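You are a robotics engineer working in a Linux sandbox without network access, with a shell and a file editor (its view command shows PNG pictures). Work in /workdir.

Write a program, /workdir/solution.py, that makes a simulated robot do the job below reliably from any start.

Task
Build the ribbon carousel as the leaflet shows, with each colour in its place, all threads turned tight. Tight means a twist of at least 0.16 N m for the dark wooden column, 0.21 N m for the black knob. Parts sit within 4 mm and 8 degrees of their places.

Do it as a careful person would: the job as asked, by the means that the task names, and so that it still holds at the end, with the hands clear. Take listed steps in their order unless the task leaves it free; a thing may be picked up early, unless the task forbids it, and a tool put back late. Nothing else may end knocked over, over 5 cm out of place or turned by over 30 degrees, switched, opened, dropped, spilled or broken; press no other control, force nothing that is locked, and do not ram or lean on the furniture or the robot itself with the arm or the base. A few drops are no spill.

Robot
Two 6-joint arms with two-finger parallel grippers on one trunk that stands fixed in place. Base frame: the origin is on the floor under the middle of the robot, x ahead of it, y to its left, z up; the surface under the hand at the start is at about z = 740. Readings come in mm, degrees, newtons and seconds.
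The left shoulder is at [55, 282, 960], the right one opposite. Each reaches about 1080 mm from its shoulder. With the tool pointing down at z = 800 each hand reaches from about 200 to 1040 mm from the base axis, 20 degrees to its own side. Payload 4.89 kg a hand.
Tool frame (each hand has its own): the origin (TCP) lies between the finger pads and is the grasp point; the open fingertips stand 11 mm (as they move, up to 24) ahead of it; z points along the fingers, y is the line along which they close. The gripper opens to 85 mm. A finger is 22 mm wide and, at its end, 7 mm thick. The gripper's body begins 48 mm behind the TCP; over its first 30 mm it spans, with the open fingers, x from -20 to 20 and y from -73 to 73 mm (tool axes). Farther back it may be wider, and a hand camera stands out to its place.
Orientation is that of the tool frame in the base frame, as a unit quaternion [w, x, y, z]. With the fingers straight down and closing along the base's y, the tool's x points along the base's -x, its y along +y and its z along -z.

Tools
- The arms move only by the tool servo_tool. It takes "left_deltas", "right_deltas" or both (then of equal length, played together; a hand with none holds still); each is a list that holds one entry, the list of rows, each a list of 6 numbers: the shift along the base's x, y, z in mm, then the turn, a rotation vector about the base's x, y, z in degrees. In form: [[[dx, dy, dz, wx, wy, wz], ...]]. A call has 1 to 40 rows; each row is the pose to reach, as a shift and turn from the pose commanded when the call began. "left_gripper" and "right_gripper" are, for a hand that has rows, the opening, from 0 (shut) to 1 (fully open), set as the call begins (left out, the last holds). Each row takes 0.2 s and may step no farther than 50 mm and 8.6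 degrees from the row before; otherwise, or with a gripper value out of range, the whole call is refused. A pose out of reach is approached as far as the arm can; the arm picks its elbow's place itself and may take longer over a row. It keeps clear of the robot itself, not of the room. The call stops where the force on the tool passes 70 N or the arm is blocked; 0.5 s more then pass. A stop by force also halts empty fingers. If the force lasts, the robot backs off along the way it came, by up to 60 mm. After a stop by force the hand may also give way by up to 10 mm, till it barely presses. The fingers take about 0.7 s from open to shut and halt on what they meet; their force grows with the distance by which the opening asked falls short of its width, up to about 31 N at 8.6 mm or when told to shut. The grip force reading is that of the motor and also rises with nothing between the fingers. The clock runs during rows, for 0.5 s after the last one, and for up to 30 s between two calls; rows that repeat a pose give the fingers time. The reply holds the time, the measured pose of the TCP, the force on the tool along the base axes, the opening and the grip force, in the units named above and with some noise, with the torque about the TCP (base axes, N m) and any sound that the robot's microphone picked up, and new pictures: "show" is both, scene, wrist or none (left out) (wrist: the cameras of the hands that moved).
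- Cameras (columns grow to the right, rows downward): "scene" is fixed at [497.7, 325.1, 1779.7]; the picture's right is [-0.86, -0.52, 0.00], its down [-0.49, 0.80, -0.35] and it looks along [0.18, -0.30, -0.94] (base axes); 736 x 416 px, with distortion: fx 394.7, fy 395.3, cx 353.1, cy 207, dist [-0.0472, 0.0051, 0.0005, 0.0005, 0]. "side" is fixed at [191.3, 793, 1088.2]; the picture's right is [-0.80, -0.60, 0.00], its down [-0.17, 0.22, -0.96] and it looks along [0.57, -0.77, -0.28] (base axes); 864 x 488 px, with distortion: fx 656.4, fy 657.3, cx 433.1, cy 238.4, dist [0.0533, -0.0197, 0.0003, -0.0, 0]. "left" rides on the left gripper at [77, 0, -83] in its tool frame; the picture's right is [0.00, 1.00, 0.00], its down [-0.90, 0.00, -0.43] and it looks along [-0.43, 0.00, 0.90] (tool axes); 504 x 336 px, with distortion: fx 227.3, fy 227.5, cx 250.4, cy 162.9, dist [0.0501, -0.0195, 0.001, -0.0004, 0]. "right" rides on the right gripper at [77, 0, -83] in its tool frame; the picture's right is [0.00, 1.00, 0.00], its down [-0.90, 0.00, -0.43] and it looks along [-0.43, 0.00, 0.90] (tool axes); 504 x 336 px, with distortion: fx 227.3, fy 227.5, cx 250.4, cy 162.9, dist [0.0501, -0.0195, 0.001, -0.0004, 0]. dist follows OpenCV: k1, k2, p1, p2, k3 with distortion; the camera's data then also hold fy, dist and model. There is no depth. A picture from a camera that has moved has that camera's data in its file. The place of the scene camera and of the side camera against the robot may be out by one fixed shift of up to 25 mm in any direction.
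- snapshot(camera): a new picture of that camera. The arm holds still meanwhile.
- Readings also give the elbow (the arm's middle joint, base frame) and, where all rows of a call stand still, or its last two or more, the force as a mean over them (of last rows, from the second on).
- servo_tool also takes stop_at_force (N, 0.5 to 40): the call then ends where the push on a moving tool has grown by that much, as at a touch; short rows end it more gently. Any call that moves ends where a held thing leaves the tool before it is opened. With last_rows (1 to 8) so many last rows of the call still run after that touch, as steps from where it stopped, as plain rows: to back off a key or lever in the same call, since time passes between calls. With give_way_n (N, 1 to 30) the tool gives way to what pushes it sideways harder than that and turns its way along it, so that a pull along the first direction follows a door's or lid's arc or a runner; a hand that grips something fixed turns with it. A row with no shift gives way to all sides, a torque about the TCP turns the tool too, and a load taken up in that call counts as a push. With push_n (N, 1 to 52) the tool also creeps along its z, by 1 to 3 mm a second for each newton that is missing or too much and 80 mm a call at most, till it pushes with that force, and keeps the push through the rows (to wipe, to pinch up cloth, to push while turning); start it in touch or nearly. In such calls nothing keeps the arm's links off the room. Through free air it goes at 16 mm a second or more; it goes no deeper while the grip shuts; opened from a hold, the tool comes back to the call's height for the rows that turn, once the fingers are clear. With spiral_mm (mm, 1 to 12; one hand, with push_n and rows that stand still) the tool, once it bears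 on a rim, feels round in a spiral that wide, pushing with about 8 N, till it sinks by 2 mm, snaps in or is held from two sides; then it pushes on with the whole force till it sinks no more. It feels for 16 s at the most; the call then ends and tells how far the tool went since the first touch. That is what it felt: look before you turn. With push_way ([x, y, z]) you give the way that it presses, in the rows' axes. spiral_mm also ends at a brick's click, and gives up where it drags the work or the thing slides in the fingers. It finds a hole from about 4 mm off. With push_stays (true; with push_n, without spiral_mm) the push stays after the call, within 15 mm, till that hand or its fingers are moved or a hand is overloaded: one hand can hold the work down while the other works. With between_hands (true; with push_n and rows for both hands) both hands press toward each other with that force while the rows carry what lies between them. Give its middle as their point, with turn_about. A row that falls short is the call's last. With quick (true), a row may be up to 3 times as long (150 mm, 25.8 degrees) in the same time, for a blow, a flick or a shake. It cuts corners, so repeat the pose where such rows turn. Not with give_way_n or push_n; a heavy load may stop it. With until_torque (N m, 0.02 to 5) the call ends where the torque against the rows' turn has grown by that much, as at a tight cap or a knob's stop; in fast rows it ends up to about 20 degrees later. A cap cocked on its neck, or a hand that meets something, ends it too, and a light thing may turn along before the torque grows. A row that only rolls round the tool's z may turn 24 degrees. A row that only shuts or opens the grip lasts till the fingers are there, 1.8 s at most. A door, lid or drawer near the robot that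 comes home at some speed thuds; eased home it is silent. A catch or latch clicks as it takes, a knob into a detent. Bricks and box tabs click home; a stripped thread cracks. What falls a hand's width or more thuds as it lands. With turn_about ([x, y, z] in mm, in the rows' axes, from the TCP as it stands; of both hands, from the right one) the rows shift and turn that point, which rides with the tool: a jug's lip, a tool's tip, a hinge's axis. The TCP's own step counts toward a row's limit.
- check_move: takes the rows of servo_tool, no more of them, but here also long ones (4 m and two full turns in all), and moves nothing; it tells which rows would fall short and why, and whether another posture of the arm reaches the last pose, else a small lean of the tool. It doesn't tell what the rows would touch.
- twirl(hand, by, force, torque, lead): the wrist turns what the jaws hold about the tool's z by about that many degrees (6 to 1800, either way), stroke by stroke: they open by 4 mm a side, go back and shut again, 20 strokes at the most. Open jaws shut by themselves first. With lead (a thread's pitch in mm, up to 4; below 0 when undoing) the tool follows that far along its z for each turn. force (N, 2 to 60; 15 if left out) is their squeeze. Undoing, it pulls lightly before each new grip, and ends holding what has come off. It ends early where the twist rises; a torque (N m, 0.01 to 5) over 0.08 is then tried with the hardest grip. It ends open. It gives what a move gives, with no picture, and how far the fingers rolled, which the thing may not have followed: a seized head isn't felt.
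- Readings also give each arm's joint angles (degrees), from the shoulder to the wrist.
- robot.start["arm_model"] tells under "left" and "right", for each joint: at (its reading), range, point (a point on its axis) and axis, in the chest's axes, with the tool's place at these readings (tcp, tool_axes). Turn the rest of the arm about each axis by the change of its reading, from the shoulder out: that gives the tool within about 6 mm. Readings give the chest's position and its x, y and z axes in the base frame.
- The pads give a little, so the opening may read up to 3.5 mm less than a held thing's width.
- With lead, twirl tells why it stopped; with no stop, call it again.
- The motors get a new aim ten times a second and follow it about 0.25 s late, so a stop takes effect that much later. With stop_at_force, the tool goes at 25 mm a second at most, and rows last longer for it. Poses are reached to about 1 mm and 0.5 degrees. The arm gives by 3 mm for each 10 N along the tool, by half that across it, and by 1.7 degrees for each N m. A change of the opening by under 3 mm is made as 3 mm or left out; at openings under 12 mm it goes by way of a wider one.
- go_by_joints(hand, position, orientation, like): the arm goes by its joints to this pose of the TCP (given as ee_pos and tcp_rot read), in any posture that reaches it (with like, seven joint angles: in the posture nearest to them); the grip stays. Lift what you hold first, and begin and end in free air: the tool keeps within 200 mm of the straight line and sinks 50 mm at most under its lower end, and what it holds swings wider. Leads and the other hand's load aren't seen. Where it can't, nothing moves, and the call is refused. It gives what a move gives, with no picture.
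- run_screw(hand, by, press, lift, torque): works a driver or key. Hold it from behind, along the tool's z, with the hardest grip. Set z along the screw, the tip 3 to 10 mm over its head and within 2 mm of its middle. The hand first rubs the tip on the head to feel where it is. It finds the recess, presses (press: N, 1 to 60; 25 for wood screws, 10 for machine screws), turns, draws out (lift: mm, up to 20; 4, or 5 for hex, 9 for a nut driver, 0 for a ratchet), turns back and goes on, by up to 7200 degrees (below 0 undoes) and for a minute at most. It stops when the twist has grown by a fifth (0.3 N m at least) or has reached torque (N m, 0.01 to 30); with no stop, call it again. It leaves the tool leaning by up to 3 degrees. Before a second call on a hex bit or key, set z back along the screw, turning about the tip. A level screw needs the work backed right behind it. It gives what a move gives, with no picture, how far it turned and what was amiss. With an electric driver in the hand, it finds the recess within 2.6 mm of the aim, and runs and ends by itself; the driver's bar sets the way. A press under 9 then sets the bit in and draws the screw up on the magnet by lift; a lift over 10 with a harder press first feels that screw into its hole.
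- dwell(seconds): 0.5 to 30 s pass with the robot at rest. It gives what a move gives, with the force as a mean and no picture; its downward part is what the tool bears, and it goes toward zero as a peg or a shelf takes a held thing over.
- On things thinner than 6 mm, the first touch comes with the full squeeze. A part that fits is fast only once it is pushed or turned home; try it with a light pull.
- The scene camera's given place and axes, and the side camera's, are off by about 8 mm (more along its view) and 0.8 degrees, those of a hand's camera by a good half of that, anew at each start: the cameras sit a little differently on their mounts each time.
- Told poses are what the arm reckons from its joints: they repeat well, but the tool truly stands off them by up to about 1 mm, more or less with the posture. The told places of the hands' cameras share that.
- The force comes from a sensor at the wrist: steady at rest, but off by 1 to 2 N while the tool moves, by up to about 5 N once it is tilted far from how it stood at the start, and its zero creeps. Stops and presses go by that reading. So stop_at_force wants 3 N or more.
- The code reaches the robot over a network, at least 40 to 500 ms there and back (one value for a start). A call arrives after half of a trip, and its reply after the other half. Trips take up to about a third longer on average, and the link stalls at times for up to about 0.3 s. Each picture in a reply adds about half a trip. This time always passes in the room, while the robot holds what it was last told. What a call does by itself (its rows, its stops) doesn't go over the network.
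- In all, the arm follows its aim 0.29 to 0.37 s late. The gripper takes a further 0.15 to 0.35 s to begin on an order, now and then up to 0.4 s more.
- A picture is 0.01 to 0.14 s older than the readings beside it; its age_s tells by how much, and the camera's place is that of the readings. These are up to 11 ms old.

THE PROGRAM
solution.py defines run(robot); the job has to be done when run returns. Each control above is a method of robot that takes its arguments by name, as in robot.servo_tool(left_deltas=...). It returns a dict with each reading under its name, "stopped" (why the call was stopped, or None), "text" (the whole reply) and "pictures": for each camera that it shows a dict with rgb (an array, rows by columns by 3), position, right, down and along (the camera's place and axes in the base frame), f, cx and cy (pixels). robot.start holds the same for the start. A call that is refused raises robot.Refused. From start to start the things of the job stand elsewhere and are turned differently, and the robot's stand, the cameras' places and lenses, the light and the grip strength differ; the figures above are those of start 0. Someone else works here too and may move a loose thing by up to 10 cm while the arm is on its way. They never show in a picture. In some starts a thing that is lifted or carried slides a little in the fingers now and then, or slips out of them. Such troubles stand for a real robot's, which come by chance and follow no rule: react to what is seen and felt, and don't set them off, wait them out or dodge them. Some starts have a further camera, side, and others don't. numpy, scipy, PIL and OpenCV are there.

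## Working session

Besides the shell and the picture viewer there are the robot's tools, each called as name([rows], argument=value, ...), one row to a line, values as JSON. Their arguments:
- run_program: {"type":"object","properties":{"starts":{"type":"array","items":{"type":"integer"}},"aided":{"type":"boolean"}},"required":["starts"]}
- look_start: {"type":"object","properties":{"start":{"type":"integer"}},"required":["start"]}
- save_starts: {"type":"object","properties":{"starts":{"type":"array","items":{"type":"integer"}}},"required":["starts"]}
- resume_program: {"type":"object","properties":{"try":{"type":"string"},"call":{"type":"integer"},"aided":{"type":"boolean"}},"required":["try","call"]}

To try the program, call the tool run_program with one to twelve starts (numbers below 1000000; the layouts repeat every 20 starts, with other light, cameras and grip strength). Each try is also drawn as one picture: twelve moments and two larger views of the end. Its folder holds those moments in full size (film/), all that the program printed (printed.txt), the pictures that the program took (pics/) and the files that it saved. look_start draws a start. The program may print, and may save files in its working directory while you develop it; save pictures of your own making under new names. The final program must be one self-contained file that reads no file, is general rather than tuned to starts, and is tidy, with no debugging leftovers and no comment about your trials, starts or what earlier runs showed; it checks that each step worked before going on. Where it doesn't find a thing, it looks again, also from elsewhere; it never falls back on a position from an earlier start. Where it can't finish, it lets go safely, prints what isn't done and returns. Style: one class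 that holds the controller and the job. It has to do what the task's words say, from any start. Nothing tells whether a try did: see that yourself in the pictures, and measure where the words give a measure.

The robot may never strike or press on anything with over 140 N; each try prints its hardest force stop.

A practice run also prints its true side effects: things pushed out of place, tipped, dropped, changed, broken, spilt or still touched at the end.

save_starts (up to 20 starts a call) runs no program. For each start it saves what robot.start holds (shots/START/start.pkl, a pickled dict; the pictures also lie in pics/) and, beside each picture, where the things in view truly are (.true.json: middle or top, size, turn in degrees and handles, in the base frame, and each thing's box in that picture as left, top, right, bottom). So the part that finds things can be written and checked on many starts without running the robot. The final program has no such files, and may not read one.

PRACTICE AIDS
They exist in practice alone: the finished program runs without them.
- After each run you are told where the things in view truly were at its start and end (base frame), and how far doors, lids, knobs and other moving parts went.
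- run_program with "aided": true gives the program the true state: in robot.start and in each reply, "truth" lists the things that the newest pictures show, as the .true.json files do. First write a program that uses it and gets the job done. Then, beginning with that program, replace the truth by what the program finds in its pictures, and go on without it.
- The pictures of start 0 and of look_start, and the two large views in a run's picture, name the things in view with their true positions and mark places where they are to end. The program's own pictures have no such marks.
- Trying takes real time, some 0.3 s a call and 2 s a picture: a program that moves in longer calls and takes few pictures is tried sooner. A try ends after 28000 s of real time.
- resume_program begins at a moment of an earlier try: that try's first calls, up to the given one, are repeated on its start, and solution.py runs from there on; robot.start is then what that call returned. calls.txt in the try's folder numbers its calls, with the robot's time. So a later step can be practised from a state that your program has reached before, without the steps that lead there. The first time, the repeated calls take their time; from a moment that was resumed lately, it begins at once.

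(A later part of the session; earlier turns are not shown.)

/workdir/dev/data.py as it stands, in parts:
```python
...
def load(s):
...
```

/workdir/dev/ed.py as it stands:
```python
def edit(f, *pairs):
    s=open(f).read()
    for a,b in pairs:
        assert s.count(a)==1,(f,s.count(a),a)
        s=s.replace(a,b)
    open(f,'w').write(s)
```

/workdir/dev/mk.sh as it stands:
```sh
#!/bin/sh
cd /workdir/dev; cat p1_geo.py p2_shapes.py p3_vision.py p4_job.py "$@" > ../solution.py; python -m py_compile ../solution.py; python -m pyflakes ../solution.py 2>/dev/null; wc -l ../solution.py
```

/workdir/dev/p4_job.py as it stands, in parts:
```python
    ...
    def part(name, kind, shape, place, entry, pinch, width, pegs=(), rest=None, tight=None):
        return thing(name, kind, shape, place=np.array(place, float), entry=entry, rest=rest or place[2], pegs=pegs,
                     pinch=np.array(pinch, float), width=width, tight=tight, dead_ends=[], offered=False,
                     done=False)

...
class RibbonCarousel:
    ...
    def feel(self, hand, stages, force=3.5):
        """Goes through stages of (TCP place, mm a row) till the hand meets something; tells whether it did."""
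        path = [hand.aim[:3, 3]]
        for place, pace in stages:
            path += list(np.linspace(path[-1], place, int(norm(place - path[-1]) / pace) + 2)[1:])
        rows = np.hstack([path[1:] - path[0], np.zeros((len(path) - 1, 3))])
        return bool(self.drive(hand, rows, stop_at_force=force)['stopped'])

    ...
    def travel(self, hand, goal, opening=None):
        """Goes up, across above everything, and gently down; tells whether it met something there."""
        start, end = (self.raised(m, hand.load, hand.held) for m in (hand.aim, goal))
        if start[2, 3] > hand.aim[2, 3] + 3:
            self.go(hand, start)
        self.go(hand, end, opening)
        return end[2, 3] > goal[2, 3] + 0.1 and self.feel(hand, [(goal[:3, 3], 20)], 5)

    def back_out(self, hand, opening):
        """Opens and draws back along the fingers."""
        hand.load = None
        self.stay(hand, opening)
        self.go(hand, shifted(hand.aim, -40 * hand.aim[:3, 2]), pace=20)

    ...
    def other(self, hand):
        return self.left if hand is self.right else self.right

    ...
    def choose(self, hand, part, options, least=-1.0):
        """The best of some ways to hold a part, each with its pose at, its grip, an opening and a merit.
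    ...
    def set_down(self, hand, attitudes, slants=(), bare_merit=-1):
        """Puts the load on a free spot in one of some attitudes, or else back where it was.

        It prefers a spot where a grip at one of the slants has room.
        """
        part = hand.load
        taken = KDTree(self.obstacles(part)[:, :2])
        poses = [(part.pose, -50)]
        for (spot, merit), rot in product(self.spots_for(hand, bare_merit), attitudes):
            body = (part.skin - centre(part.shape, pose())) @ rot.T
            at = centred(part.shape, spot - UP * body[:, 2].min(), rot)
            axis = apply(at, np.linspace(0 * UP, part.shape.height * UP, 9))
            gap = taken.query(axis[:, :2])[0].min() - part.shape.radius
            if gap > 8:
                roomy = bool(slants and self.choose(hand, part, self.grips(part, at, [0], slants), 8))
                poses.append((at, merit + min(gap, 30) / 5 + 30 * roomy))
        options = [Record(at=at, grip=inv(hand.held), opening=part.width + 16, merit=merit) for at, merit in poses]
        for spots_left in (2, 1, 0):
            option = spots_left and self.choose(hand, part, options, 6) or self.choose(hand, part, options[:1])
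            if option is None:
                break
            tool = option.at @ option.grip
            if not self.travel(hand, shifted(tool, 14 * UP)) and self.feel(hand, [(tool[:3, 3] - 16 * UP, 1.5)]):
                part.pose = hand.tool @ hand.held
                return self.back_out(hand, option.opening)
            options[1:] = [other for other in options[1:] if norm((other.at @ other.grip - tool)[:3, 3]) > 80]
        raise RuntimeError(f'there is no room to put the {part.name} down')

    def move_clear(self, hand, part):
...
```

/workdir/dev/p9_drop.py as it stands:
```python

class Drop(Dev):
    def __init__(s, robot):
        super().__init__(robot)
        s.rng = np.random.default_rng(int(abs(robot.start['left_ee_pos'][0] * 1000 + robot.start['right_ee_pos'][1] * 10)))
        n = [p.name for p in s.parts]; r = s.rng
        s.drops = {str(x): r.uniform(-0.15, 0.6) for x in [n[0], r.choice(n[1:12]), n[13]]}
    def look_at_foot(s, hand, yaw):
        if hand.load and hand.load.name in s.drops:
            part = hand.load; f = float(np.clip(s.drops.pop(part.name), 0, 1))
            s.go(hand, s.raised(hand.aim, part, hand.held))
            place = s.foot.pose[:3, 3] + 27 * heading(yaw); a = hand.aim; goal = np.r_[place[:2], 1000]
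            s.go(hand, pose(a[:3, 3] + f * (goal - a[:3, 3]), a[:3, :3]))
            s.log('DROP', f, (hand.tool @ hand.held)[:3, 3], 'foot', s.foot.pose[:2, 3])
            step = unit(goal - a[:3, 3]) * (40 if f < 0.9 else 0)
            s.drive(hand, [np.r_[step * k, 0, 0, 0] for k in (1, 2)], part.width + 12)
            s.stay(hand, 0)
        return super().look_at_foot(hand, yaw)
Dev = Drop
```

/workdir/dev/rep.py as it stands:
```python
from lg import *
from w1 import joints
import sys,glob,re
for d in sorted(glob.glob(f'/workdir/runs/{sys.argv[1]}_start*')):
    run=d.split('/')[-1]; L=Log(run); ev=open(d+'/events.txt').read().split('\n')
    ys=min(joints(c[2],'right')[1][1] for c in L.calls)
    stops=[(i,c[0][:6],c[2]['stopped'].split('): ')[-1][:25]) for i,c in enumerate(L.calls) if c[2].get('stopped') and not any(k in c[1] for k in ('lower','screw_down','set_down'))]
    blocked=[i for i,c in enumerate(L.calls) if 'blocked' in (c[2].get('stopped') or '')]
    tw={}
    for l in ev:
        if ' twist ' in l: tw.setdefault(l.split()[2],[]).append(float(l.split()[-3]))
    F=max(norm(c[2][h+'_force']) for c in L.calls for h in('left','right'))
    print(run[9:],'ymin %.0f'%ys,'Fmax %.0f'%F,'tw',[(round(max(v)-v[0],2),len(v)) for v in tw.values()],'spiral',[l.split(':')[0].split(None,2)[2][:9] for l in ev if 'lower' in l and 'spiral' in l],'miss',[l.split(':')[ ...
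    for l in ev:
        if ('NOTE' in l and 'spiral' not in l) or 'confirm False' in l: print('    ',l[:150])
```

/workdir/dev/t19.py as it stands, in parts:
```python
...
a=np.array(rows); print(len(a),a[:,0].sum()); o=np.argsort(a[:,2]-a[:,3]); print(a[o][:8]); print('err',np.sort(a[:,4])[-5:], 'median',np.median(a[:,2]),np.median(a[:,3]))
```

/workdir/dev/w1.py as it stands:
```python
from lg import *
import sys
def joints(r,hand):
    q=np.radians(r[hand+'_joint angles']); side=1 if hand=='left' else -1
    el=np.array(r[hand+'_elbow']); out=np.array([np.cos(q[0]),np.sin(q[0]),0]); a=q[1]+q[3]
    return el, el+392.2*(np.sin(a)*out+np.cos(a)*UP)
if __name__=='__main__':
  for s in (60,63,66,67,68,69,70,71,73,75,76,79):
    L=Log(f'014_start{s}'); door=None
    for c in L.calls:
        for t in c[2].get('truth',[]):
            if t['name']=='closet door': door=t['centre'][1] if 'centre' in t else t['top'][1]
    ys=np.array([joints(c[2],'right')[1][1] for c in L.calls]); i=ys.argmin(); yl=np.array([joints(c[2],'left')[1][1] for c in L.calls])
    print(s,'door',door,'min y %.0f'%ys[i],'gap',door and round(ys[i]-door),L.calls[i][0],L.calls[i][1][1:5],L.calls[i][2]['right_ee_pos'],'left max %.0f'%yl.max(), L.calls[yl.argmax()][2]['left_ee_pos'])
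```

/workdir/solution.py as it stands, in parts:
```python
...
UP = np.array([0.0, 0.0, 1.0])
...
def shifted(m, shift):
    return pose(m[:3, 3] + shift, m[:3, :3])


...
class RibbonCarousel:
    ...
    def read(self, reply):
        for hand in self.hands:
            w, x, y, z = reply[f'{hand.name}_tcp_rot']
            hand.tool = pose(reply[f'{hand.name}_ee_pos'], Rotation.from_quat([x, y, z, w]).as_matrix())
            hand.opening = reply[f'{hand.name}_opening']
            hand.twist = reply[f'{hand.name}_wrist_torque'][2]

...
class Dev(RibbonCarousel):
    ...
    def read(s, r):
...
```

```bash
cd /workdir/dev; cp p4_job.py p4_job.bak020; python - <<'E'
from ed import edit
edit('p4_job.py',
("""        options = [Record(at=at, grip=inv(hand.held), opening=part.width + 16, merit=merit) for at, merit in poses]
        for spots_left in (2, 1, 0):
            option = spots_left and self.choose(hand, part, options, 6) or self.choose(hand, part, options[:1])
            if option is None:
                break
            tool = option.at @ option.grip
            if not self.travel(hand, shifted(tool, 14 * UP)) and self.feel(hand, [(tool[:3, 3] - 16 * UP, 1.5)]):
                part.pose = hand.tool @ hand.held
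                return self.back_out(hand, option.opening)
            options[1:] = [other for other in options[1:] if norm((other.at @ other.grip - tool)[:3, 3]) > 80]
        raise RuntimeError(f'there is no room to put the {part.name} down')
""",
"""        back, *options = [Record(at=at, grip=inv(hand.held), opening=part.width + 16, merit=merit)
                          for at, merit in poses]
        for _ in range(2):
            best = self.choose(hand, part, options, 6)
            if best is None:
                break
            if self.let_down(hand, best):
                return
            options = [other for other in options if norm(((other.at - best.at) @ best.grip)[:3, 3]) > 80]
        if not (self.choose(hand, part, [back]) and self.let_down(hand, back)):
            raise RuntimeError(f'there is no room to put the {part.name} down')

    def let_down(self, hand, option):
        \"\"\"Lowers the load and lets go of it, but only if it comes to rest where it should; tells whether it did.\"\"\"
        tool = option.at @ option.grip
        if self.travel(hand, shifted(tool, 14 * UP)) or not self.feel(hand, [(tool[:3, 3] - 16 * UP, 1.5)]):
            return False
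        hand.load.pose = hand.tool @ hand.held
        self.back_out(hand, option.opening)
        return True
"""),
("poses = [(part.pose, -50)]","poses = [(part.pose, 0)]"))
E
sh mk.sh p9_dev.py; awk 'length>120' ../solution.py | head -3 | cut -c1-80; timeout 500 python t9.py 2>&1 | tail -5
```

```text
1439 ../solution.py
    f = sys._getframe(1); FITS.append((f.f_code.co_name, [getattr(v, 'no', -1) f
        s.calls.append((s.stage, ['read'] + names, dict({k: v for k, v in r.item
        s.views.append(dict(v={k: x for k, x in vars(v).items() if k not in ('hs
15 2.9s 
16 2.3s left sp p12 r10/10 y10; purple  p12 r10/10 y-50
17 2.7s 
18 2.1s 
19 2.8s 
```

```bash
cd /workdir/dev; sh mk.sh p9_dev.py p9_drop.py
```

```text
1458 ../solution.py
```

run_program(starts=[232,233,234,235,236,237,238,239,240,241,246,248], aided=true)

```text
start 232: the program ran to its end; ended at 1515 s after 758 calls; force stops 0; side effects: none; picture: runs/021_start232/film.png
truly, at the start (base frame, mm): carousel foot middle [615.0, 48.0, 758.0], turned -175.0 degrees; wooden spindle middle [522.0, -299.0, 807.0], turned -91.0 degrees; wooden spindle middle [597.0, -300.0, 807.0], turned -91.0 degrees; wooden spindle middle [672.0, -302.0, 807.0], turned -91.0 degrees; purple ribbon spool middle [584.0, 433.0, 767.0], turned -95.0 degrees; yellow ribbon spool middle [764.0, 510.0, 765.0], turned -123.0 degrees; red ribbon spool middle [607.0, 329.0, 761.0], turned 140.0 degrees; teal ribbon spool middle [544.0, 533.0, 760.0], turned 2.0 degrees; pink ribbon spool middle [652.0, 483.0, 756.0], turned -177.0 degrees; blue ribbon spool middle [655.0, 415.0, 761.0], turned -90.0 degrees; orange ribbon spool middle [730.0, 361.0, 760.0], turned 47.0 degrees; green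 ribbon spool middle [509.0, 335.0, 756.0], turned -86.0 degrees; three-armed cover middle [733.0, -178.0, 760.0], turned -91.0 degrees; dark wooden column middle [584.0, -220.0, 808.0], turned -91.0 degrees; black knob middle [567.0, -169.0, 758.0], turned 43.0 degrees; carousel parts board middle [644.0, -211.0, 751.0], turned -91.0 degrees
truly, at the end (base frame, mm): carousel foot middle [614.0, 48.0, 758.0], turned -175.0 degrees; wooden spindle middle [659.0, 79.0, 821.0], turned 126.0 degrees; wooden spindle middle [566.0, 72.0, 821.0], turned -86.0 degrees; wooden spindle middle [619.0, -5.0, 821.0], turned -86.0 degrees; purple ribbon spool middle [619.0, -5.0, 797.0], turned -137.0 degrees; yellow ribbon spool middle [619.0, -5.0, 837.0], turned -164.0 degrees; red ribbon spool middle [659.0, 79.0, 791.0], turned 142.0 degrees; teal ribbon spool middle [659.0, 79.0, 820.0], turned 7.0 degrees; pink ribbon spool middle [659.0, 79.0, 844.0], turned -172.0 degrees; blue ribbon spool middle [566.0, 71.0, 791.0], turned -40.0 degrees; orange ribbon spool middle [566.0, 72.0, 820.0], turned 52.0 degrees; green ribbon spool middle [566.0, 72.0, 844.0], turned -81.0 degrees; three-armed cover middle [626.0, 56.0, 869.0], turned -56.0 degrees; dark wooden column middle [614.0, 48.0, 823.0], turned -28.0 degrees; black knob middle [614.0, 48.0, 886.0], turned 55.0 degrees; closet door middle [527.0, -616.0, 1056.0], slid to 880.0 (shut 0.0, open 880.0)
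truly, parts that move: closet door slides from 0 (shut) to 880 (open) mm: 880 at the start, 880 to 880 on the way, 880 at the end
Trouble: the dark wooden column left the fingers.
Trouble: the left spindle left the fingers.
Trouble: the black knob left the fingers.
Trouble: the black knob has moved.
The carousel is built.

start 233: the program ran to its end; ended at 1860 s after 874 calls; force stops 0; side effects: none; picture: runs/021_start233/film.png
truly, at the start (base frame, mm): carousel foot middle [664.0, 100.0, 758.0], turned -174.0 degrees; wooden spindle middle [582.0, -271.0, 807.0], turned -95.0 degrees; wooden spindle middle [657.0, -278.0, 807.0], turned -95.0 degrees; wooden spindle middle [732.0, -285.0, 807.0], turned -95.0 degrees; purple ribbon spool middle [543.0, 487.0, 767.0], turned -81.0 degrees; yellow ribbon spool middle [786.0, 494.0, 765.0], turned 101.0 degrees; red ribbon spool middle [665.0, 329.0, 761.0], turned 95.0 degrees; teal ribbon spool middle [626.0, 536.0, 760.0], turned -10.0 degrees; pink ribbon spool middle [705.0, 497.0, 756.0], turned -90.0 degrees; blue ribbon spool middle [669.0, 410.0, 761.0], turned 141.0 degrees; orange ribbon spool middle [817.0, 362.0, 760.0], turned 180.0 degrees; green ribbon spool middle [535.0, 285.0, 755.0], turned 140.0 degrees; three-armed cover middle [802.0, -167.0, 760.0], turned -95.0 degrees; dark wooden column middle [650.0, -197.0, 808.0], turned -95.0 degrees; black knob middle [555.0, -95.0, 758.0], turned 144.0 degrees; ribbon spool board middle [705.0, 415.0, 743.0], turned -90.0 degrees
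truly, at the end (base frame, mm): carousel foot middle [664.0, 99.0, 758.0], turned -174.0 degrees; wooden spindle middle [615.0, 121.0, 821.0], turned -90.0 degrees; wooden spindle middle [670.0, 46.0, 821.0], turned -95.0 degrees; wooden spindle middle [708.0, 131.0, 821.0], turned -91.0 degrees; purple ribbon spool middle [670.0, 46.0, 797.0], turned -118.0 degrees; yellow ribbon spool middle [671.0, 46.0, 837.0], turned 63.0 degrees; red ribbon spool middle [708.0, 131.0, 791.0], turned 102.0 degrees; teal ribbon spool middle [708.0, 131.0, 820.0], turned -4.0 degrees; pink ribbon spool middle [708.0, 131.0, 844.0], turned -83.0 degrees; blue ribbon spool middle [615.0, 121.0, 791.0], turned 51.0 degrees; orange ribbon spool middle [616.0, 121.0, 820.0], turned -174.0 degrees; green ribbon spool middle [615.0, 121.0, 844.0], turned 146.0 degrees; three-armed cover middle [676.0, 108.0, 869.0], turned -54.0 degrees; dark wooden column middle [664.0, 99.0, 823.0], turned -142.0 degrees; black knob middle [664.0, 99.0, 886.0], turned -133.0 degrees; closet door middle [577.0, -616.0, 1056.0], slid to 880.0 (shut 0.0, open 880.0)
truly, parts that move: closet door slides from 0 (shut) to 880 (open) mm: 880 at the start, 880 to 880 on the way, 880 at the end
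Trouble: the dark wooden column left the fingers.
Trouble: the dark wooden column left the fingers.
Trouble: the blue spool left the fingers.
Trouble: the pink spool left the fingers.
Trouble: the fingers did not get round the black knob.
Trouble: the black knob left the fingers.
The carousel is built.

start 234: the program ran to its end; ended at 1596 s after 738 calls; force stops 0; side effects: none; picture: runs/021_start234/film.png
truly, at the start (base frame, mm): carousel foot middle [601.0, 81.0, 758.0], turned -41.0 degrees; wooden spindle middle [539.0, -279.0, 807.0], turned -91.0 degrees; wooden spindle middle [614.0, -281.0, 807.0], turned -91.0 degrees; wooden spindle middle [689.0, -283.0, 807.0], turned -91.0 degrees; purple ribbon spool middle [491.0, 457.0, 767.0], turned 20.0 degrees; yellow ribbon spool middle [742.0, 338.0, 765.0], turned 77.0 degrees; red ribbon spool middle [655.0, 333.0, 761.0], turned -90.0 degrees; teal ribbon spool middle [719.0, 548.0, 759.0], turned -96.0 degrees; pink ribbon spool middle [621.0, 486.0, 756.0], turned -54.0 degrees; blue ribbon spool middle [655.0, 415.0, 761.0], turned -90.0 degrees; orange ribbon spool middle [727.0, 473.0, 760.0], turned -147.0 degrees; green ribbon spool middle [534.0, 285.0, 755.0], turned 115.0 degrees; three-armed cover middle [751.0, -159.0, 760.0], turned -91.0 degrees; dark wooden column middle [601.0, -201.0, 808.0], turned -91.0 degrees; black knob middle [628.0, -102.0, 758.0], turned -5.0 degrees; ribbon spool board middle [655.0, 415.0, 743.0], turned -90.0 degrees
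truly, at the end (base frame, mm): carousel foot middle [601.0, 81.0, 758.0], turned -42.0 degrees; wooden spindle middle [548.0, 92.0, 821.0], turned -88.0 degrees; wooden spindle middle [618.0, 30.0, 821.0], turned -74.0 degrees; wooden spindle middle [637.0, 122.0, 821.0], turned -106.0 degrees; purple ribbon spool middle [637.0, 122.0, 797.0], turned 36.0 degrees; yellow ribbon spool middle [637.0, 121.0, 837.0], turned 81.0 degrees; red ribbon spool middle [548.0, 92.0, 791.0], turned -82.0 degrees; teal ribbon spool middle [548.0, 92.0, 820.0], turned -124.0 degrees; pink ribbon spool middle [549.0, 92.0, 844.0], turned -51.0 degrees; blue ribbon spool middle [618.0, 31.0, 791.0], turned -131.0 degrees; orange ribbon spool middle [619.0, 30.0, 820.0], turned -173.0 degrees; green ribbon spool middle [618.0, 30.0, 844.0], turned 87.0 degrees; three-armed cover middle [610.0, 92.0, 869.0], turned -41.0 degrees; dark wooden column middle [601.0, 81.0, 823.0], turned -90.0 degrees; black knob middle [601.0, 81.0, 886.0], turned -15.0 degrees; closet door middle [527.0, -616.0, 1056.0], slid to 880.0 (shut 0.0, open 880.0)
truly, parts that move: closet door slides from 0 (shut) to 880 (open) mm: 880 at the start, 880 to 880 on the way, 880 at the end
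Trouble: the dark wooden column left the fingers.
Trouble: the back spindle left the fingers.
Trouble: the back spindle left the fingers.
Trouble: the red spool has moved.
Trouble: the black knob left the fingers.
The carousel is built.

start 235: the program ran to its end; ended at 1317 s after 690 calls; force stops 0; side effects: none; picture: runs/021_start235/film.png
truly, at the start (base frame, mm): carousel foot middle [574.0, 104.0, 758.0], turned 53.0 degrees; wooden spindle middle [485.0, -305.0, 807.0], turned -90.0 degrees; wooden spindle middle [560.0, -305.0, 807.0], turned -90.0 degrees; wooden spindle middle [635.0, -305.0, 807.0], turned -90.0 degrees; purple ribbon spool middle [515.0, 407.0, 767.0], turned -80.0 degrees; yellow ribbon spool middle [715.0, 507.0, 765.0], turned -49.0 degrees; red ribbon spool middle [605.0, 333.0, 761.0], turned -90.0 degrees; teal ribbon spool middle [429.0, 317.0, 758.0], turned 71.0 degrees; pink ribbon spool middle [564.0, 503.0, 756.0], turned 82.0 degrees; blue ribbon spool middle [605.0, 415.0, 761.0], turned -90.0 degrees; orange ribbon spool middle [708.0, 383.0, 760.0], turned -169.0 degrees; green ribbon spool middle [500.0, 333.0, 756.0], turned -90.0 degrees; three-armed cover middle [694.0, -180.0, 760.0], turned -90.0 degrees; dark wooden column middle [545.0, -225.0, 808.0], turned -90.0 degrees; black knob middle [717.0, -270.0, 758.0], turned 5.0 degrees; ribbon spool board middle [605.0, 415.0, 743.0], turned -90.0 degrees
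truly, at the end (base frame, mm): carousel foot middle [574.0, 104.0, 758.0], turned 53.0 degrees; wooden spindle middle [624.0, 123.0, 821.0], turned -101.0 degrees; wooden spindle middle [566.0, 50.0, 821.0], turned -95.0 degrees; wooden spindle middle [532.0, 137.0, 821.0], turned -97.0 degrees; purple ribbon spool middle [531.0, 136.0, 797.0], turned -85.0 degrees; yellow ribbon spool middle [532.0, 137.0, 837.0], turned -57.0 degrees; red ribbon spool middle [567.0, 50.0, 791.0], turned -38.0 degrees; teal ribbon spool middle [566.0, 51.0, 820.0], turned -10.0 degrees; pink ribbon spool middle [566.0, 50.0, 844.0], turned 120.0 degrees; blue ribbon spool middle [624.0, 124.0, 791.0], turned -83.0 degrees; orange ribbon spool middle [625.0, 124.0, 820.0], turned -155.0 degrees; green ribbon spool middle [624.0, 123.0, 844.0], turned -82.0 degrees; three-armed cover middle [587.0, 108.0, 869.0], turned -71.0 degrees; dark wooden column middle [574.0, 104.0, 823.0], turned 175.0 degrees; black knob middle [574.0, 104.0, 886.0], turned -15.0 degrees; closet door middle [477.0, -616.0, 1056.0], slid to 880.0 (shut 0.0, open 880.0)
truly, parts that move: closet door slides from 0 (shut) to 880 (open) mm: 880 at the start, 880 to 880 on the way, 880 at the end
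Trouble: the dark wooden column left the fingers.
Trouble: the orange spool left the fingers.
Trouble: the black knob left the fingers.
The carousel is built.

start 236: the program ran to its end; ended at 1270 s after 690 calls; force stops 0; side effects: none; picture: runs/021_start236/film.png
truly, at the start (base frame, mm): carousel foot middle [773.0, -17.0, 758.0], turned -155.0 degrees; wooden spindle middle [664.0, -394.0, 807.0], turned -85.0 degrees; wooden spindle middle [739.0, -387.0, 807.0], turned -85.0 degrees; wooden spindle middle [814.0, -380.0, 807.0], turned -85.0 degrees; purple ribbon spool middle [582.0, 204.0, 766.0], turned -114.0 degrees; yellow ribbon spool middle [827.0, 404.0, 765.0], turned -175.0 degrees; red ribbon spool middle [755.0, 233.0, 761.0], turned -90.0 degrees; teal ribbon spool middle [582.0, 381.0, 759.0], turned 94.0 degrees; pink ribbon spool middle [697.0, 308.0, 756.0], turned -83.0 degrees; blue ribbon spool middle [823.0, 309.0, 761.0], turned 86.0 degrees; orange ribbon spool middle [848.0, 229.0, 760.0], turned 36.0 degrees; green ribbon spool middle [682.0, 183.0, 755.0], turned 14.0 degrees; three-armed cover middle [861.0, -251.0, 760.0], turned -85.0 degrees; dark wooden column middle [717.0, -309.0, 808.0], turned -85.0 degrees; black knob middle [757.0, -181.0, 758.0], turned -131.0 degrees; carousel parts board middle [775.0, -294.0, 751.0], turned -85.0 degrees
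truly, at the end (base frame, mm): carousel foot middle [773.0, -18.0, 758.0], turned -156.0 degrees; wooden spindle middle [805.0, 26.0, 821.0], turned -71.0 degrees; wooden spindle middle [795.0, -67.0, 821.0], turned -104.0 degrees; wooden spindle middle [719.0, -12.0, 821.0], turned -89.0 degrees; purple ribbon spool middle [794.0, -67.0, 797.0], turned -135.0 degrees; yellow ribbon spool middle [795.0, -67.0, 837.0], turned 166.0 degrees; red ribbon spool middle [805.0, 25.0, 791.0], turned -67.0 degrees; teal ribbon spool middle [805.0, 26.0, 820.0], turned 117.0 degrees; pink ribbon spool middle [805.0, 26.0, 844.0], turned -75.0 degrees; blue ribbon spool middle [719.0, -12.0, 791.0], turned 77.0 degrees; orange ribbon spool middle [720.0, -11.0, 820.0], turned 29.0 degrees; green ribbon spool middle [720.0, -11.0, 844.0], turned 40.0 degrees; three-armed cover middle [760.0, -17.0, 869.0], turned 83.0 degrees; dark wooden column middle [773.0, -18.0, 823.0], turned -65.0 degrees; black knob middle [773.0, -18.0, 886.0], turned -169.0 degrees; closet door middle [627.0, -716.0, 1056.0], slid to 880.0 (shut 0.0, open 880.0)
truly, parts that move: closet door slides from 0 (shut) to 880 (open) mm: 880 at the start, 880 to 880 on the way, 880 at the end
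Trouble: the dark wooden column left the fingers.
Trouble: the yellow spool has moved.
Trouble: the green spool left the fingers.
Trouble: the black knob left the fingers.
The carousel is built.

start 237: the program ran to its end; ended at 1642 s after 741 calls; force stops 0; side effects: none; picture: runs/021_start237/film.png
truly, at the start (base frame, mm): carousel foot middle [598.0, 76.0, 758.0], turned 59.0 degrees; wooden spindle middle [548.0, -348.0, 807.0], turned -85.0 degrees; wooden spindle middle [623.0, -341.0, 807.0], turned -85.0 degrees; wooden spindle middle [697.0, -335.0, 807.0], turned -85.0 degrees; purple ribbon spool middle [569.0, 384.0, 767.0], turned 145.0 degrees; yellow ribbon spool middle [723.0, 460.0, 765.0], turned 58.0 degrees; red ribbon spool middle [623.0, 275.0, 761.0], turned -69.0 degrees; teal ribbon spool middle [567.0, 461.0, 760.0], turned 2.0 degrees; pink ribbon spool middle [646.0, 444.0, 756.0], turned -178.0 degrees; blue ribbon spool middle [665.0, 357.0, 761.0], turned -92.0 degrees; orange ribbon spool middle [768.0, 306.0, 760.0], turned 71.0 degrees; green ribbon spool middle [487.0, 259.0, 754.0], turned -118.0 degrees; three-armed cover middle [745.0, -206.0, 760.0], turned -85.0 degrees; dark wooden column middle [601.0, -263.0, 808.0], turned -85.0 degrees; black knob middle [508.0, -141.0, 758.0], turned -22.0 degrees; carousel parts board middle [660.0, -248.0, 751.0], turned -85.0 degrees
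truly, at the end (base frame, mm): carousel foot middle [598.0, 76.0, 758.0], turned 59.0 degrees; wooden spindle middle [646.0, 102.0, 821.0], turned -86.0 degrees; wooden spindle middle [597.0, 22.0, 821.0], turned -86.0 degrees; wooden spindle middle [552.0, 104.0, 821.0], turned -86.0 degrees; purple ribbon spool middle [552.0, 104.0, 797.0], turned 140.0 degrees; yellow ribbon spool middle [552.0, 104.0, 837.0], turned 58.0 degrees; red ribbon spool middle [597.0, 22.0, 791.0], turned -12.0 degrees; teal ribbon spool middle [598.0, 22.0, 820.0], turned 61.0 degrees; pink ribbon spool middle [598.0, 22.0, 844.0], turned -134.0 degrees; blue ribbon spool middle [646.0, 103.0, 791.0], turned -93.0 degrees; orange ribbon spool middle [646.0, 102.0, 820.0], turned 85.0 degrees; green ribbon spool middle [646.0, 102.0, 844.0], turned -119.0 degrees; three-armed cover middle [611.0, 82.0, 869.0], turned -63.0 degrees; dark wooden column middle [598.0, 76.0, 823.0], turned -74.0 degrees; black knob middle [598.0, 76.0, 886.0], turned -53.0 degrees; closet door middle [527.0, -666.0, 1056.0], slid to 880.0 (shut 0.0, open 880.0)
truly, parts that move: closet door slides from 0 (shut) to 880 (open) mm: 880 at the start, 880 to 880 on the way, 880 at the end
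Trouble: the dark wooden column left the fingers.
Trouble: the red spool has moved.
Trouble: the purple spool left the fingers.
Trouble: the black knob left the fingers.
The carousel is built.

start 238: the program ran to its end; ended at 1200 s after 659 calls; force stops 0; side effects: none; picture: runs/021_start238/film.png
truly, at the start (base frame, mm): carousel foot middle [699.0, 93.0, 758.0], turned -110.0 degrees; wooden spindle middle [539.0, -298.0, 807.0], turned -93.0 degrees; wooden spindle middle [614.0, -301.0, 807.0], turned -93.0 degrees; wooden spindle middle [688.0, -305.0, 807.0], turned -93.0 degrees; purple ribbon spool middle [539.0, 460.0, 767.0], turned 2.0 degrees; yellow ribbon spool middle [711.0, 489.0, 765.0], turned 87.0 degrees; red ribbon spool middle [723.0, 325.0, 761.0], turned 3.0 degrees; teal ribbon spool middle [555.0, 526.0, 760.0], turned -92.0 degrees; pink ribbon spool middle [625.0, 527.0, 756.0], turned -160.0 degrees; blue ribbon spool middle [638.0, 420.0, 761.0], turned 69.0 degrees; orange ribbon spool middle [753.0, 416.0, 760.0], turned 136.0 degrees; green ribbon spool middle [565.0, 286.0, 755.0], turned 69.0 degrees; three-armed cover middle [753.0, -183.0, 760.0], turned -93.0 degrees; dark wooden column middle [603.0, -221.0, 808.0], turned -93.0 degrees; black knob middle [489.0, -343.0, 752.0], turned 124.0 degrees; ribbon spool board middle [667.0, 416.0, 743.0], turned -92.0 degrees
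truly, at the end (base frame, mm): carousel foot middle [699.0, 93.0, 758.0], turned -110.0 degrees; wooden spindle middle [750.0, 74.0, 821.0], turned -100.0 degrees; wooden spindle middle [658.0, 58.0, 821.0], turned -105.0 degrees; wooden spindle middle [690.0, 146.0, 821.0], turned -85.0 degrees; purple ribbon spool middle [750.0, 74.0, 797.0], turned -32.0 degrees; yellow ribbon spool middle [750.0, 74.0, 837.0], turned 78.0 degrees; red ribbon spool middle [690.0, 146.0, 791.0], turned -32.0 degrees; teal ribbon spool middle [691.0, 146.0, 820.0], turned -149.0 degrees; pink ribbon spool middle [691.0, 146.0, 844.0], turned 165.0 degrees; blue ribbon spool middle [658.0, 58.0, 791.0], turned 81.0 degrees; orange ribbon spool middle [658.0, 59.0, 820.0], turned 146.0 degrees; green ribbon spool middle [658.0, 58.0, 844.0], turned 75.0 degrees; three-armed cover middle [697.0, 106.0, 869.0], turned 9.0 degrees; dark wooden column middle [699.0, 93.0, 823.0], turned -105.0 degrees; black knob middle [699.0, 93.0, 886.0], turned 114.0 degrees; closet door middle [527.0, -616.0, 1056.0], slid to 880.0 (shut 0.0, open 880.0)
truly, parts that move: closet door slides from 0 (shut) to 880 (open) mm: 880 at the start, 880 to 880 on the way, 880 at the end
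Trouble: the dark wooden column left the fingers.
Trouble: the green spool left the fingers.
Trouble: the cover left the fingers.
Trouble: the black knob left the fingers.
The carousel is built.

start 239: the program ran to its end; ended at 1772 s after 774 calls; force stops 0; side effects: none; picture: runs/021_start239/film.png
truly, at the start (base frame, mm): carousel foot middle [627.0, 50.0, 758.0], turned 149.0 degrees; wooden spindle middle [507.0, -326.0, 807.0], turned -86.0 degrees; wooden spindle middle [582.0, -320.0, 807.0], turned -86.0 degrees; wooden spindle middle [657.0, -315.0, 807.0], turned -86.0 degrees; purple ribbon spool middle [526.0, 464.0, 767.0], turned 22.0 degrees; yellow ribbon spool middle [625.0, 373.0, 765.0], turned -90.0 degrees; red ribbon spool middle [705.0, 291.0, 761.0], turned -51.0 degrees; teal ribbon spool middle [444.0, 472.0, 760.0], turned 54.0 degrees; pink ribbon spool middle [605.0, 447.0, 756.0], turned -90.0 degrees; blue ribbon spool middle [585.0, 287.0, 761.0], turned -117.0 degrees; orange ribbon spool middle [702.0, 396.0, 760.0], turned 178.0 degrees; green ribbon spool middle [452.0, 273.0, 756.0], turned 134.0 degrees; three-armed cover middle [706.0, -186.0, 760.0], turned -86.0 degrees; dark wooden column middle [561.0, -242.0, 808.0], turned -86.0 degrees; black knob middle [434.0, -316.0, 755.0], turned 93.0 degrees; carousel parts board middle [620.0, -227.0, 751.0], turned -86.0 degrees
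truly, at the end (base frame, mm): carousel foot middle [627.0, 50.0, 758.0], turned 149.0 degrees; wooden spindle middle [603.0, 99.0, 821.0], turned -109.0 degrees; wooden spindle middle [681.0, 46.0, 821.0], turned -87.0 degrees; wooden spindle middle [596.0, 5.0, 821.0], turned -65.0 degrees; purple ribbon spool middle [597.0, 5.0, 797.0], turned 48.0 degrees; yellow ribbon spool middle [596.0, 6.0, 837.0], turned -77.0 degrees; red ribbon spool middle [681.0, 47.0, 791.0], turned -50.0 degrees; teal ribbon spool middle [681.0, 47.0, 820.0], turned 52.0 degrees; pink ribbon spool middle [681.0, 46.0, 844.0], turned -92.0 degrees; blue ribbon spool middle [602.0, 97.0, 791.0], turned -134.0 degrees; orange ribbon spool middle [603.0, 98.0, 820.0], turned 146.0 degrees; green ribbon spool middle [604.0, 99.0, 844.0], turned 125.0 degrees; three-armed cover middle [640.0, 48.0, 869.0], turned -97.0 degrees; dark wooden column middle [627.0, 50.0, 823.0], turned -19.0 degrees; black knob middle [627.0, 50.0, 886.0], turned -68.0 degrees; closet door middle [477.0, -666.0, 1056.0], slid to 880.0 (shut 0.0, open 880.0)
truly, parts that move: closet door slides from 0 (shut) to 880 (open) mm: 880 at the start, 880 to 880 on the way, 880 at the end
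Trouble: the dark wooden column left the fingers.
Trouble: the green spool left the fingers.
Trouble: the black knob left the fingers.
The carousel is built.

start 240: the program ran to its end; ended at 1488 s after 738 calls; force stops 0; side effects: none; picture: runs/021_start240/film.png
truly, at the start (base frame, mm): carousel foot middle [711.0, 71.0, 758.0], turned -91.0 degrees; wooden spindle middle [579.0, -282.0, 807.0], turned -100.0 degrees; wooden spindle middle [653.0, -294.0, 807.0], turned -100.0 degrees; wooden spindle middle [727.0, -307.0, 807.0], turned -100.0 degrees; purple ribbon spool middle [637.0, 382.0, 767.0], turned -96.0 degrees; yellow ribbon spool middle [665.0, 467.0, 765.0], turned -40.0 degrees; red ribbon spool middle [705.0, 283.0, 761.0], turned -90.0 degrees; teal ribbon spool middle [529.0, 375.0, 758.0], turned -135.0 degrees; pink ribbon spool middle [780.0, 290.0, 756.0], turned -53.0 degrees; blue ribbon spool middle [742.0, 451.0, 761.0], turned -8.0 degrees; orange ribbon spool middle [810.0, 365.0, 760.0], turned -90.0 degrees; green ribbon spool middle [586.0, 232.0, 755.0], turned -35.0 degrees; three-armed cover middle [806.0, -193.0, 760.0], turned -100.0 degrees; dark wooden column middle [652.0, -213.0, 808.0], turned -100.0 degrees; black knob middle [578.0, -398.0, 752.0], turned 91.0 degrees; carousel parts board middle [712.0, -213.0, 751.0], turned -100.0 degrees
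truly, at the end (base frame, mm): carousel foot middle [710.0, 71.0, 758.0], turned -92.0 degrees; wooden spindle middle [680.0, 27.0, 821.0], turned -84.0 degrees; wooden spindle middle [764.0, 67.0, 821.0], turned -103.0 degrees; wooden spindle middle [687.0, 120.0, 821.0], turned 167.0 degrees; purple ribbon spool middle [764.0, 68.0, 797.0], turned -100.0 degrees; yellow ribbon spool middle [764.0, 67.0, 837.0], turned -42.0 degrees; red ribbon spool middle [685.0, 119.0, 791.0], turned -107.0 degrees; teal ribbon spool middle [687.0, 119.0, 820.0], turned -152.0 degrees; pink ribbon spool middle [687.0, 120.0, 844.0], turned -70.0 degrees; blue ribbon spool middle [681.0, 26.0, 791.0], turned 19.0 degrees; orange ribbon spool middle [681.0, 26.0, 820.0], turned -78.0 degrees; green ribbon spool middle [679.0, 26.0, 844.0], turned -27.0 degrees; three-armed cover middle [724.0, 69.0, 869.0], turned -97.0 degrees; dark wooden column middle [710.0, 71.0, 823.0], turned -112.0 degrees; black knob middle [710.0, 71.0, 886.0], turned -53.0 degrees; closet door middle [577.0, -666.0, 1056.0], slid to 880.0 (shut 0.0, open 880.0)
truly, parts that move: closet door slides from 0 (shut) to 880 (open) mm: 880 at the start, 880 to 880 on the way, 880 at the end
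Trouble: the dark wooden column left the fingers.
Trouble: the left spindle left the fingers.
Trouble: the orange spool has moved.
Trouble: the black knob left the fingers.
The carousel is built.

start 241: the program ran to its end; ended at 1691 s after 751 calls; force stops 0; side effects: rib knob on the floor; picture: runs/021_start241/film.png
truly, at the start (base frame, mm): carousel foot middle [702.0, -10.0, 758.0], turned -135.0 degrees; wooden spindle middle [592.0, -378.0, 807.0], turned -91.0 degrees; wooden spindle middle [667.0, -379.0, 807.0], turned -91.0 degrees; wooden spindle middle [741.0, -381.0, 807.0], turned -91.0 degrees; purple ribbon spool middle [533.0, 214.0, 766.0], turned 129.0 degrees; yellow ribbon spool middle [658.0, 328.0, 765.0], turned -1.0 degrees; red ribbon spool middle [707.0, 237.0, 761.0], turned -92.0 degrees; teal ribbon spool middle [576.0, 400.0, 760.0], turned -120.0 degrees; pink ribbon spool middle [657.0, 401.0, 756.0], turned -106.0 degrees; blue ribbon spool middle [734.0, 349.0, 761.0], turned 148.0 degrees; orange ribbon spool middle [788.0, 246.0, 760.0], turned -113.0 degrees; green ribbon spool middle [638.0, 240.0, 756.0], turned 163.0 degrees; three-armed cover middle [803.0, -257.0, 760.0], turned -91.0 degrees; dark wooden column middle [653.0, -299.0, 808.0], turned -91.0 degrees; black knob middle [564.0, -194.0, 758.0], turned -178.0 degrees; ribbon spool board middle [710.0, 319.0, 743.0], turned -92.0 degrees
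truly, at the end (base frame, mm): 
truly, parts that move: closet door slides from 0 (shut) to 880 (open) mm: 880 at the start, 880 to 880 on the way, 880 at the end
Trouble: the dark wooden column left the fingers.
Trouble: the blue spool has moved.
Trouble: the red spool left the fingers.
Trouble: the black knob left the fingers.
Trouble: the black knob is nowhere to be seen.
Trouble: the black knob is nowhere to be seen.
Trouble: the black knob is nowhere to be seen.
Trouble: the black knob is nowhere to be seen.
Trouble: the black knob is nowhere to be seen.
Trouble: the black knob is nowhere to be seen.
Trouble: the black knob is nowhere to be seen.
Not done: black knob.

start 246: the program ran to its end; ended at 1762 s after 852 calls; force stops 0; side effects: none; picture: runs/021_start246/film.png
truly, at the start (base frame, mm): carousel foot middle [791.0, -35.0, 758.0], turned -1.0 degrees; wooden spindle middle [622.0, -423.0, 807.0], turned -101.0 degrees; wooden spindle middle [695.0, -437.0, 807.0], turned -101.0 degrees; wooden spindle middle [769.0, -452.0, 807.0], turned -101.0 degrees; purple ribbon spool middle [926.0, 334.0, 766.0], turned -82.0 degrees; yellow ribbon spool middle [831.0, 325.0, 765.0], turned 14.0 degrees; red ribbon spool middle [711.0, 203.0, 761.0], turned 87.0 degrees; teal ribbon spool middle [683.0, 397.0, 759.0], turned 180.0 degrees; pink ribbon spool middle [755.0, 347.0, 756.0], turned -90.0 degrees; blue ribbon spool middle [755.0, 265.0, 761.0], turned -90.0 degrees; orange ribbon spool middle [840.0, 243.0, 760.0], turned 54.0 degrees; green ribbon spool middle [592.0, 136.0, 755.0], turned 70.0 degrees; three-armed cover middle [851.0, -341.0, 760.0], turned -101.0 degrees; dark wooden column middle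 [696.0, -356.0, 808.0], turned -101.0 degrees; black knob middle [717.0, -231.0, 758.0], turned 177.0 degrees; carousel parts board middle [757.0, -358.0, 751.0], turned -101.0 degrees
truly, at the end (base frame, mm): carousel foot middle [791.0, -36.0, 758.0], turned -1.0 degrees; wooden spindle middle [744.0, -61.0, 821.0], turned 160.0 degrees; wooden spindle middle [793.0, 18.0, 821.0], turned -102.0 degrees; wooden spindle middle [837.0, -64.0, 821.0], turned -101.0 degrees; purple ribbon spool middle [792.0, 18.0, 797.0], turned -126.0 degrees; yellow ribbon spool middle [793.0, 18.0, 837.0], turned 59.0 degrees; red ribbon spool middle [744.0, -62.0, 791.0], turned 73.0 degrees; teal ribbon spool middle [744.0, -62.0, 820.0], turned 135.0 degrees; pink ribbon spool middle [744.0, -61.0, 844.0], turned -99.0 degrees; blue ribbon spool middle [837.0, -64.0, 791.0], turned -106.0 degrees; orange ribbon spool middle [837.0, -64.0, 820.0], turned 38.0 degrees; green ribbon spool middle [837.0, -64.0, 844.0], turned 69.0 degrees; three-armed cover middle [803.0, -44.0, 869.0], turned -124.0 degrees; dark wooden column middle [791.0, -36.0, 823.0], turned -141.0 degrees; black knob middle [791.0, -36.0, 886.0], turned 64.0 degrees; carousel parts board middle [758.0, -354.0, 751.0], turned -101.0 degrees
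Trouble: the dark wooden column left the fingers.
Trouble: the left spindle left the fingers.
Trouble: the fingers did not get round the red spool.
Trouble: the black knob left the fingers.
The carousel is built.

start 248: the program ran to its end; ended at 1233 s after 675 calls; force stops 0; side effects: none; picture: runs/021_start248/film.png
truly, at the start (base frame, mm): carousel foot middle [776.0, 83.0, 758.0], turned -93.0 degrees; wooden spindle middle [639.0, -288.0, 807.0], turned -92.0 degrees; wooden spindle middle [714.0, -290.0, 807.0], turned -92.0 degrees; wooden spindle middle [789.0, -293.0, 807.0], turned -92.0 degrees; purple ribbon spool middle [647.0, 374.0, 767.0], turned 59.0 degrees; yellow ribbon spool middle [840.0, 505.0, 765.0], turned -97.0 degrees; red ribbon spool middle [739.0, 327.0, 761.0], turned -98.0 degrees; teal ribbon spool middle [656.0, 474.0, 760.0], turned -79.0 degrees; pink ribbon spool middle [735.0, 508.0, 756.0], turned -61.0 degrees; blue ribbon spool middle [746.0, 413.0, 761.0], turned -88.0 degrees; orange ribbon spool middle [828.0, 389.0, 760.0], turned -24.0 degrees; green ribbon spool middle [651.0, 278.0, 755.0], turned -122.0 degrees; three-armed cover middle [851.0, -169.0, 760.0], turned -92.0 degrees; dark wooden column middle [701.0, -210.0, 808.0], turned -92.0 degrees; black knob middle [853.0, -302.0, 758.0], turned 26.0 degrees; ribbon spool board middle [746.0, 413.0, 743.0], turned -88.0 degrees
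truly, at the end (base frame, mm): carousel foot middle [775.0, 83.0, 758.0], turned -94.0 degrees; wooden spindle middle [829.0, 78.0, 821.0], turned -101.0 degrees; wooden spindle middle [752.0, 132.0, 821.0], turned -82.0 degrees; wooden spindle middle [745.0, 39.0, 821.0], turned -80.0 degrees; purple ribbon spool middle [830.0, 80.0, 797.0], turned 56.0 degrees; yellow ribbon spool middle [830.0, 79.0, 837.0], turned -100.0 degrees; red ribbon spool middle [752.0, 131.0, 791.0], turned -140.0 degrees; teal ribbon spool middle [752.0, 131.0, 820.0], turned -97.0 degrees; pink ribbon spool middle [752.0, 132.0, 844.0], turned -79.0 degrees; blue ribbon spool middle [746.0, 38.0, 791.0], turned -61.0 degrees; orange ribbon spool middle [745.0, 38.0, 820.0], turned 2.0 degrees; green ribbon spool middle [745.0, 38.0, 844.0], turned -110.0 degrees; three-armed cover middle [770.0, 95.0, 869.0], turned 23.0 degrees; dark wooden column middle [775.0, 83.0, 823.0], turned -99.0 degrees; black knob middle [775.0, 83.0, 886.0], turned 51.0 degrees; closet door middle [627.0, -616.0, 1056.0], slid to 880.0 (shut 0.0, open 880.0)
truly, parts that move: closet door slides from 0 (shut) to 880 (open) mm: 880 at the start, 880 to 880 on the way, 880 at the end
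Trouble: the dark wooden column left the fingers.
Trouble: the red spool left the fingers.
Trouble: the black knob left the fingers.
The carousel is built.
```

```bash
cd /workdir/dev; sh mk.sh; cd ..; awk 'length>120' solution.py | wc -l; python - <<'E'
import ast,re,collections
src=open('solution.py').read(); t=ast.parse(src)
words=collections.Counter(re.findall(r'[A-Za-z_]\w*',src))
names=set()
for n in ast.walk(t):
    if isinstance(n,(ast.FunctionDef,ast.ClassDef)): names.add(n.name)
    if isinstance(n,ast.Name) and isinstance(n.ctx,ast.Store): names.add(n.id)
    if isinstance(n,ast.Attribute) and isinstance(n.ctx,ast.Store): names.add(n.attr)
    if isinstance(n,ast.alias): names.add(n.asname or n.name)
print('once:',[n for n in names if words[n]<2])
# unused locals / args
for f in ast.walk(t):
    if isinstance(f,ast.FunctionDef):
        st={n.id for n in ast.walk(f) if isinstance(n,ast.Name) and isinstance(n.ctx,ast.Store)}|{a.arg for a in f.args.args}
        ld={n.id for n in ast.walk(f) if isinstance(n,ast.Name) and isinstance(n.ctx,ast.Load)}
        u=st-ld-{'_','self'}
        if u: print(f.name,u)
print([n.name for n in t.body if isinstance(n,ast.ClassDef)])
print(re.findall(r'.*(?:open\(|pickle|truth|print\().*',src))
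E
head -5 solution.py; cd dev; python rep.py 021 2>&1 | cut -c1-200 | head -30
```

```text
1366 ../solution.py
0
once: ['__init__']
['RibbonCarousel']
["                print(f'Trouble: {trouble}.')", "        print('Not done: ' + ', '.join(missing) + '.' if missing else 'The carousel is built.')"]
from functools import lru_cache
from itertools import combinations_with_replacement, product
from types import SimpleNamespace as Record

import cv2
232 ymin -502 Fmax 6 tw [(0.33, 13), (0.33, 8)] spiral [] miss [] [] []
      151 c57 dark wooden column: NOTE heard thud
      520 c253 left spindle: NOTE heard thud
     1246 c628 black knob: NOTE heard thud
233 ymin -510 Fmax 6 tw [(0.3, 12), (0.36, 10)] spiral [] miss [] [(317, 'blue s', 'the held thing left the t'), (664, 'black ', 'the force on the tool cha')] []
      154 c57 dark wooden column: NOTE heard thud
      198 c77 dark wooden column: NOTE heard thud
      688 c317 blue spool: NOTE heard thud
     1230 c584 pink spool: NOTE heard thud
     1472 c703 black knob: NOTE heard thud
234 ymin -504 Fmax 5 tw [(0.37, 10), (0.33, 11)] spiral [] miss [] [(192, 'back s', 'the held thing left the t')] []
      149 c57 dark wooden column: NOTE heard thud
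      376 c172 back spindle: NOTE heard thud
      417 c192 back spindle: NOTE heard thud
     1298 c608 black knob: NOTE heard thud
235 ymin -502 Fmax 5 tw [(0.26, 9), (0.36, 8)] spiral [] miss [] [] []
      139 c57 dark wooden column: NOTE heard thud
      678 c353 orange spool: NOTE heard thud
     1064 c568 black knob: NOTE heard thud
236 ymin -511 Fmax 6 tw [(0.51, 10), (0.38, 11)] spiral ['left spin'] miss [] [] []
      137 c57 dark wooden column: NOTE heard thud
      799 c432 green spool: NOTE heard thud
     1026 c560 black knob: NOTE heard thud
237 ymin -503 Fmax 7 tw [(0.25, 11), (0.32, 10)] spiral [] miss [] [(580, 'black ', 'the force on the tool cha')] []
      152 c57 dark wooden column: NOTE heard thud
      705 c323 purple spool: NOTE heard thud
     1216 c566 black knob: NOTE heard thud
238 ymin -502 Fmax 6 tw [(0.26, 9), (0.34, 6)] spiral [] miss [] [(55, 'dark w', 'the held thing left the t'), (478, 'cover', 'the held thing left the t')] []
      731 c408 green spool: NOTE heard thud
      970 c548 black knob: NOTE heard thud
```

```bash
cd /workdir; cp solution.py dev/sol_022.py; md5sum solution.py
```

```text
a005ed60a4cef7c47e71cadd4a8278cd  solution.py
```

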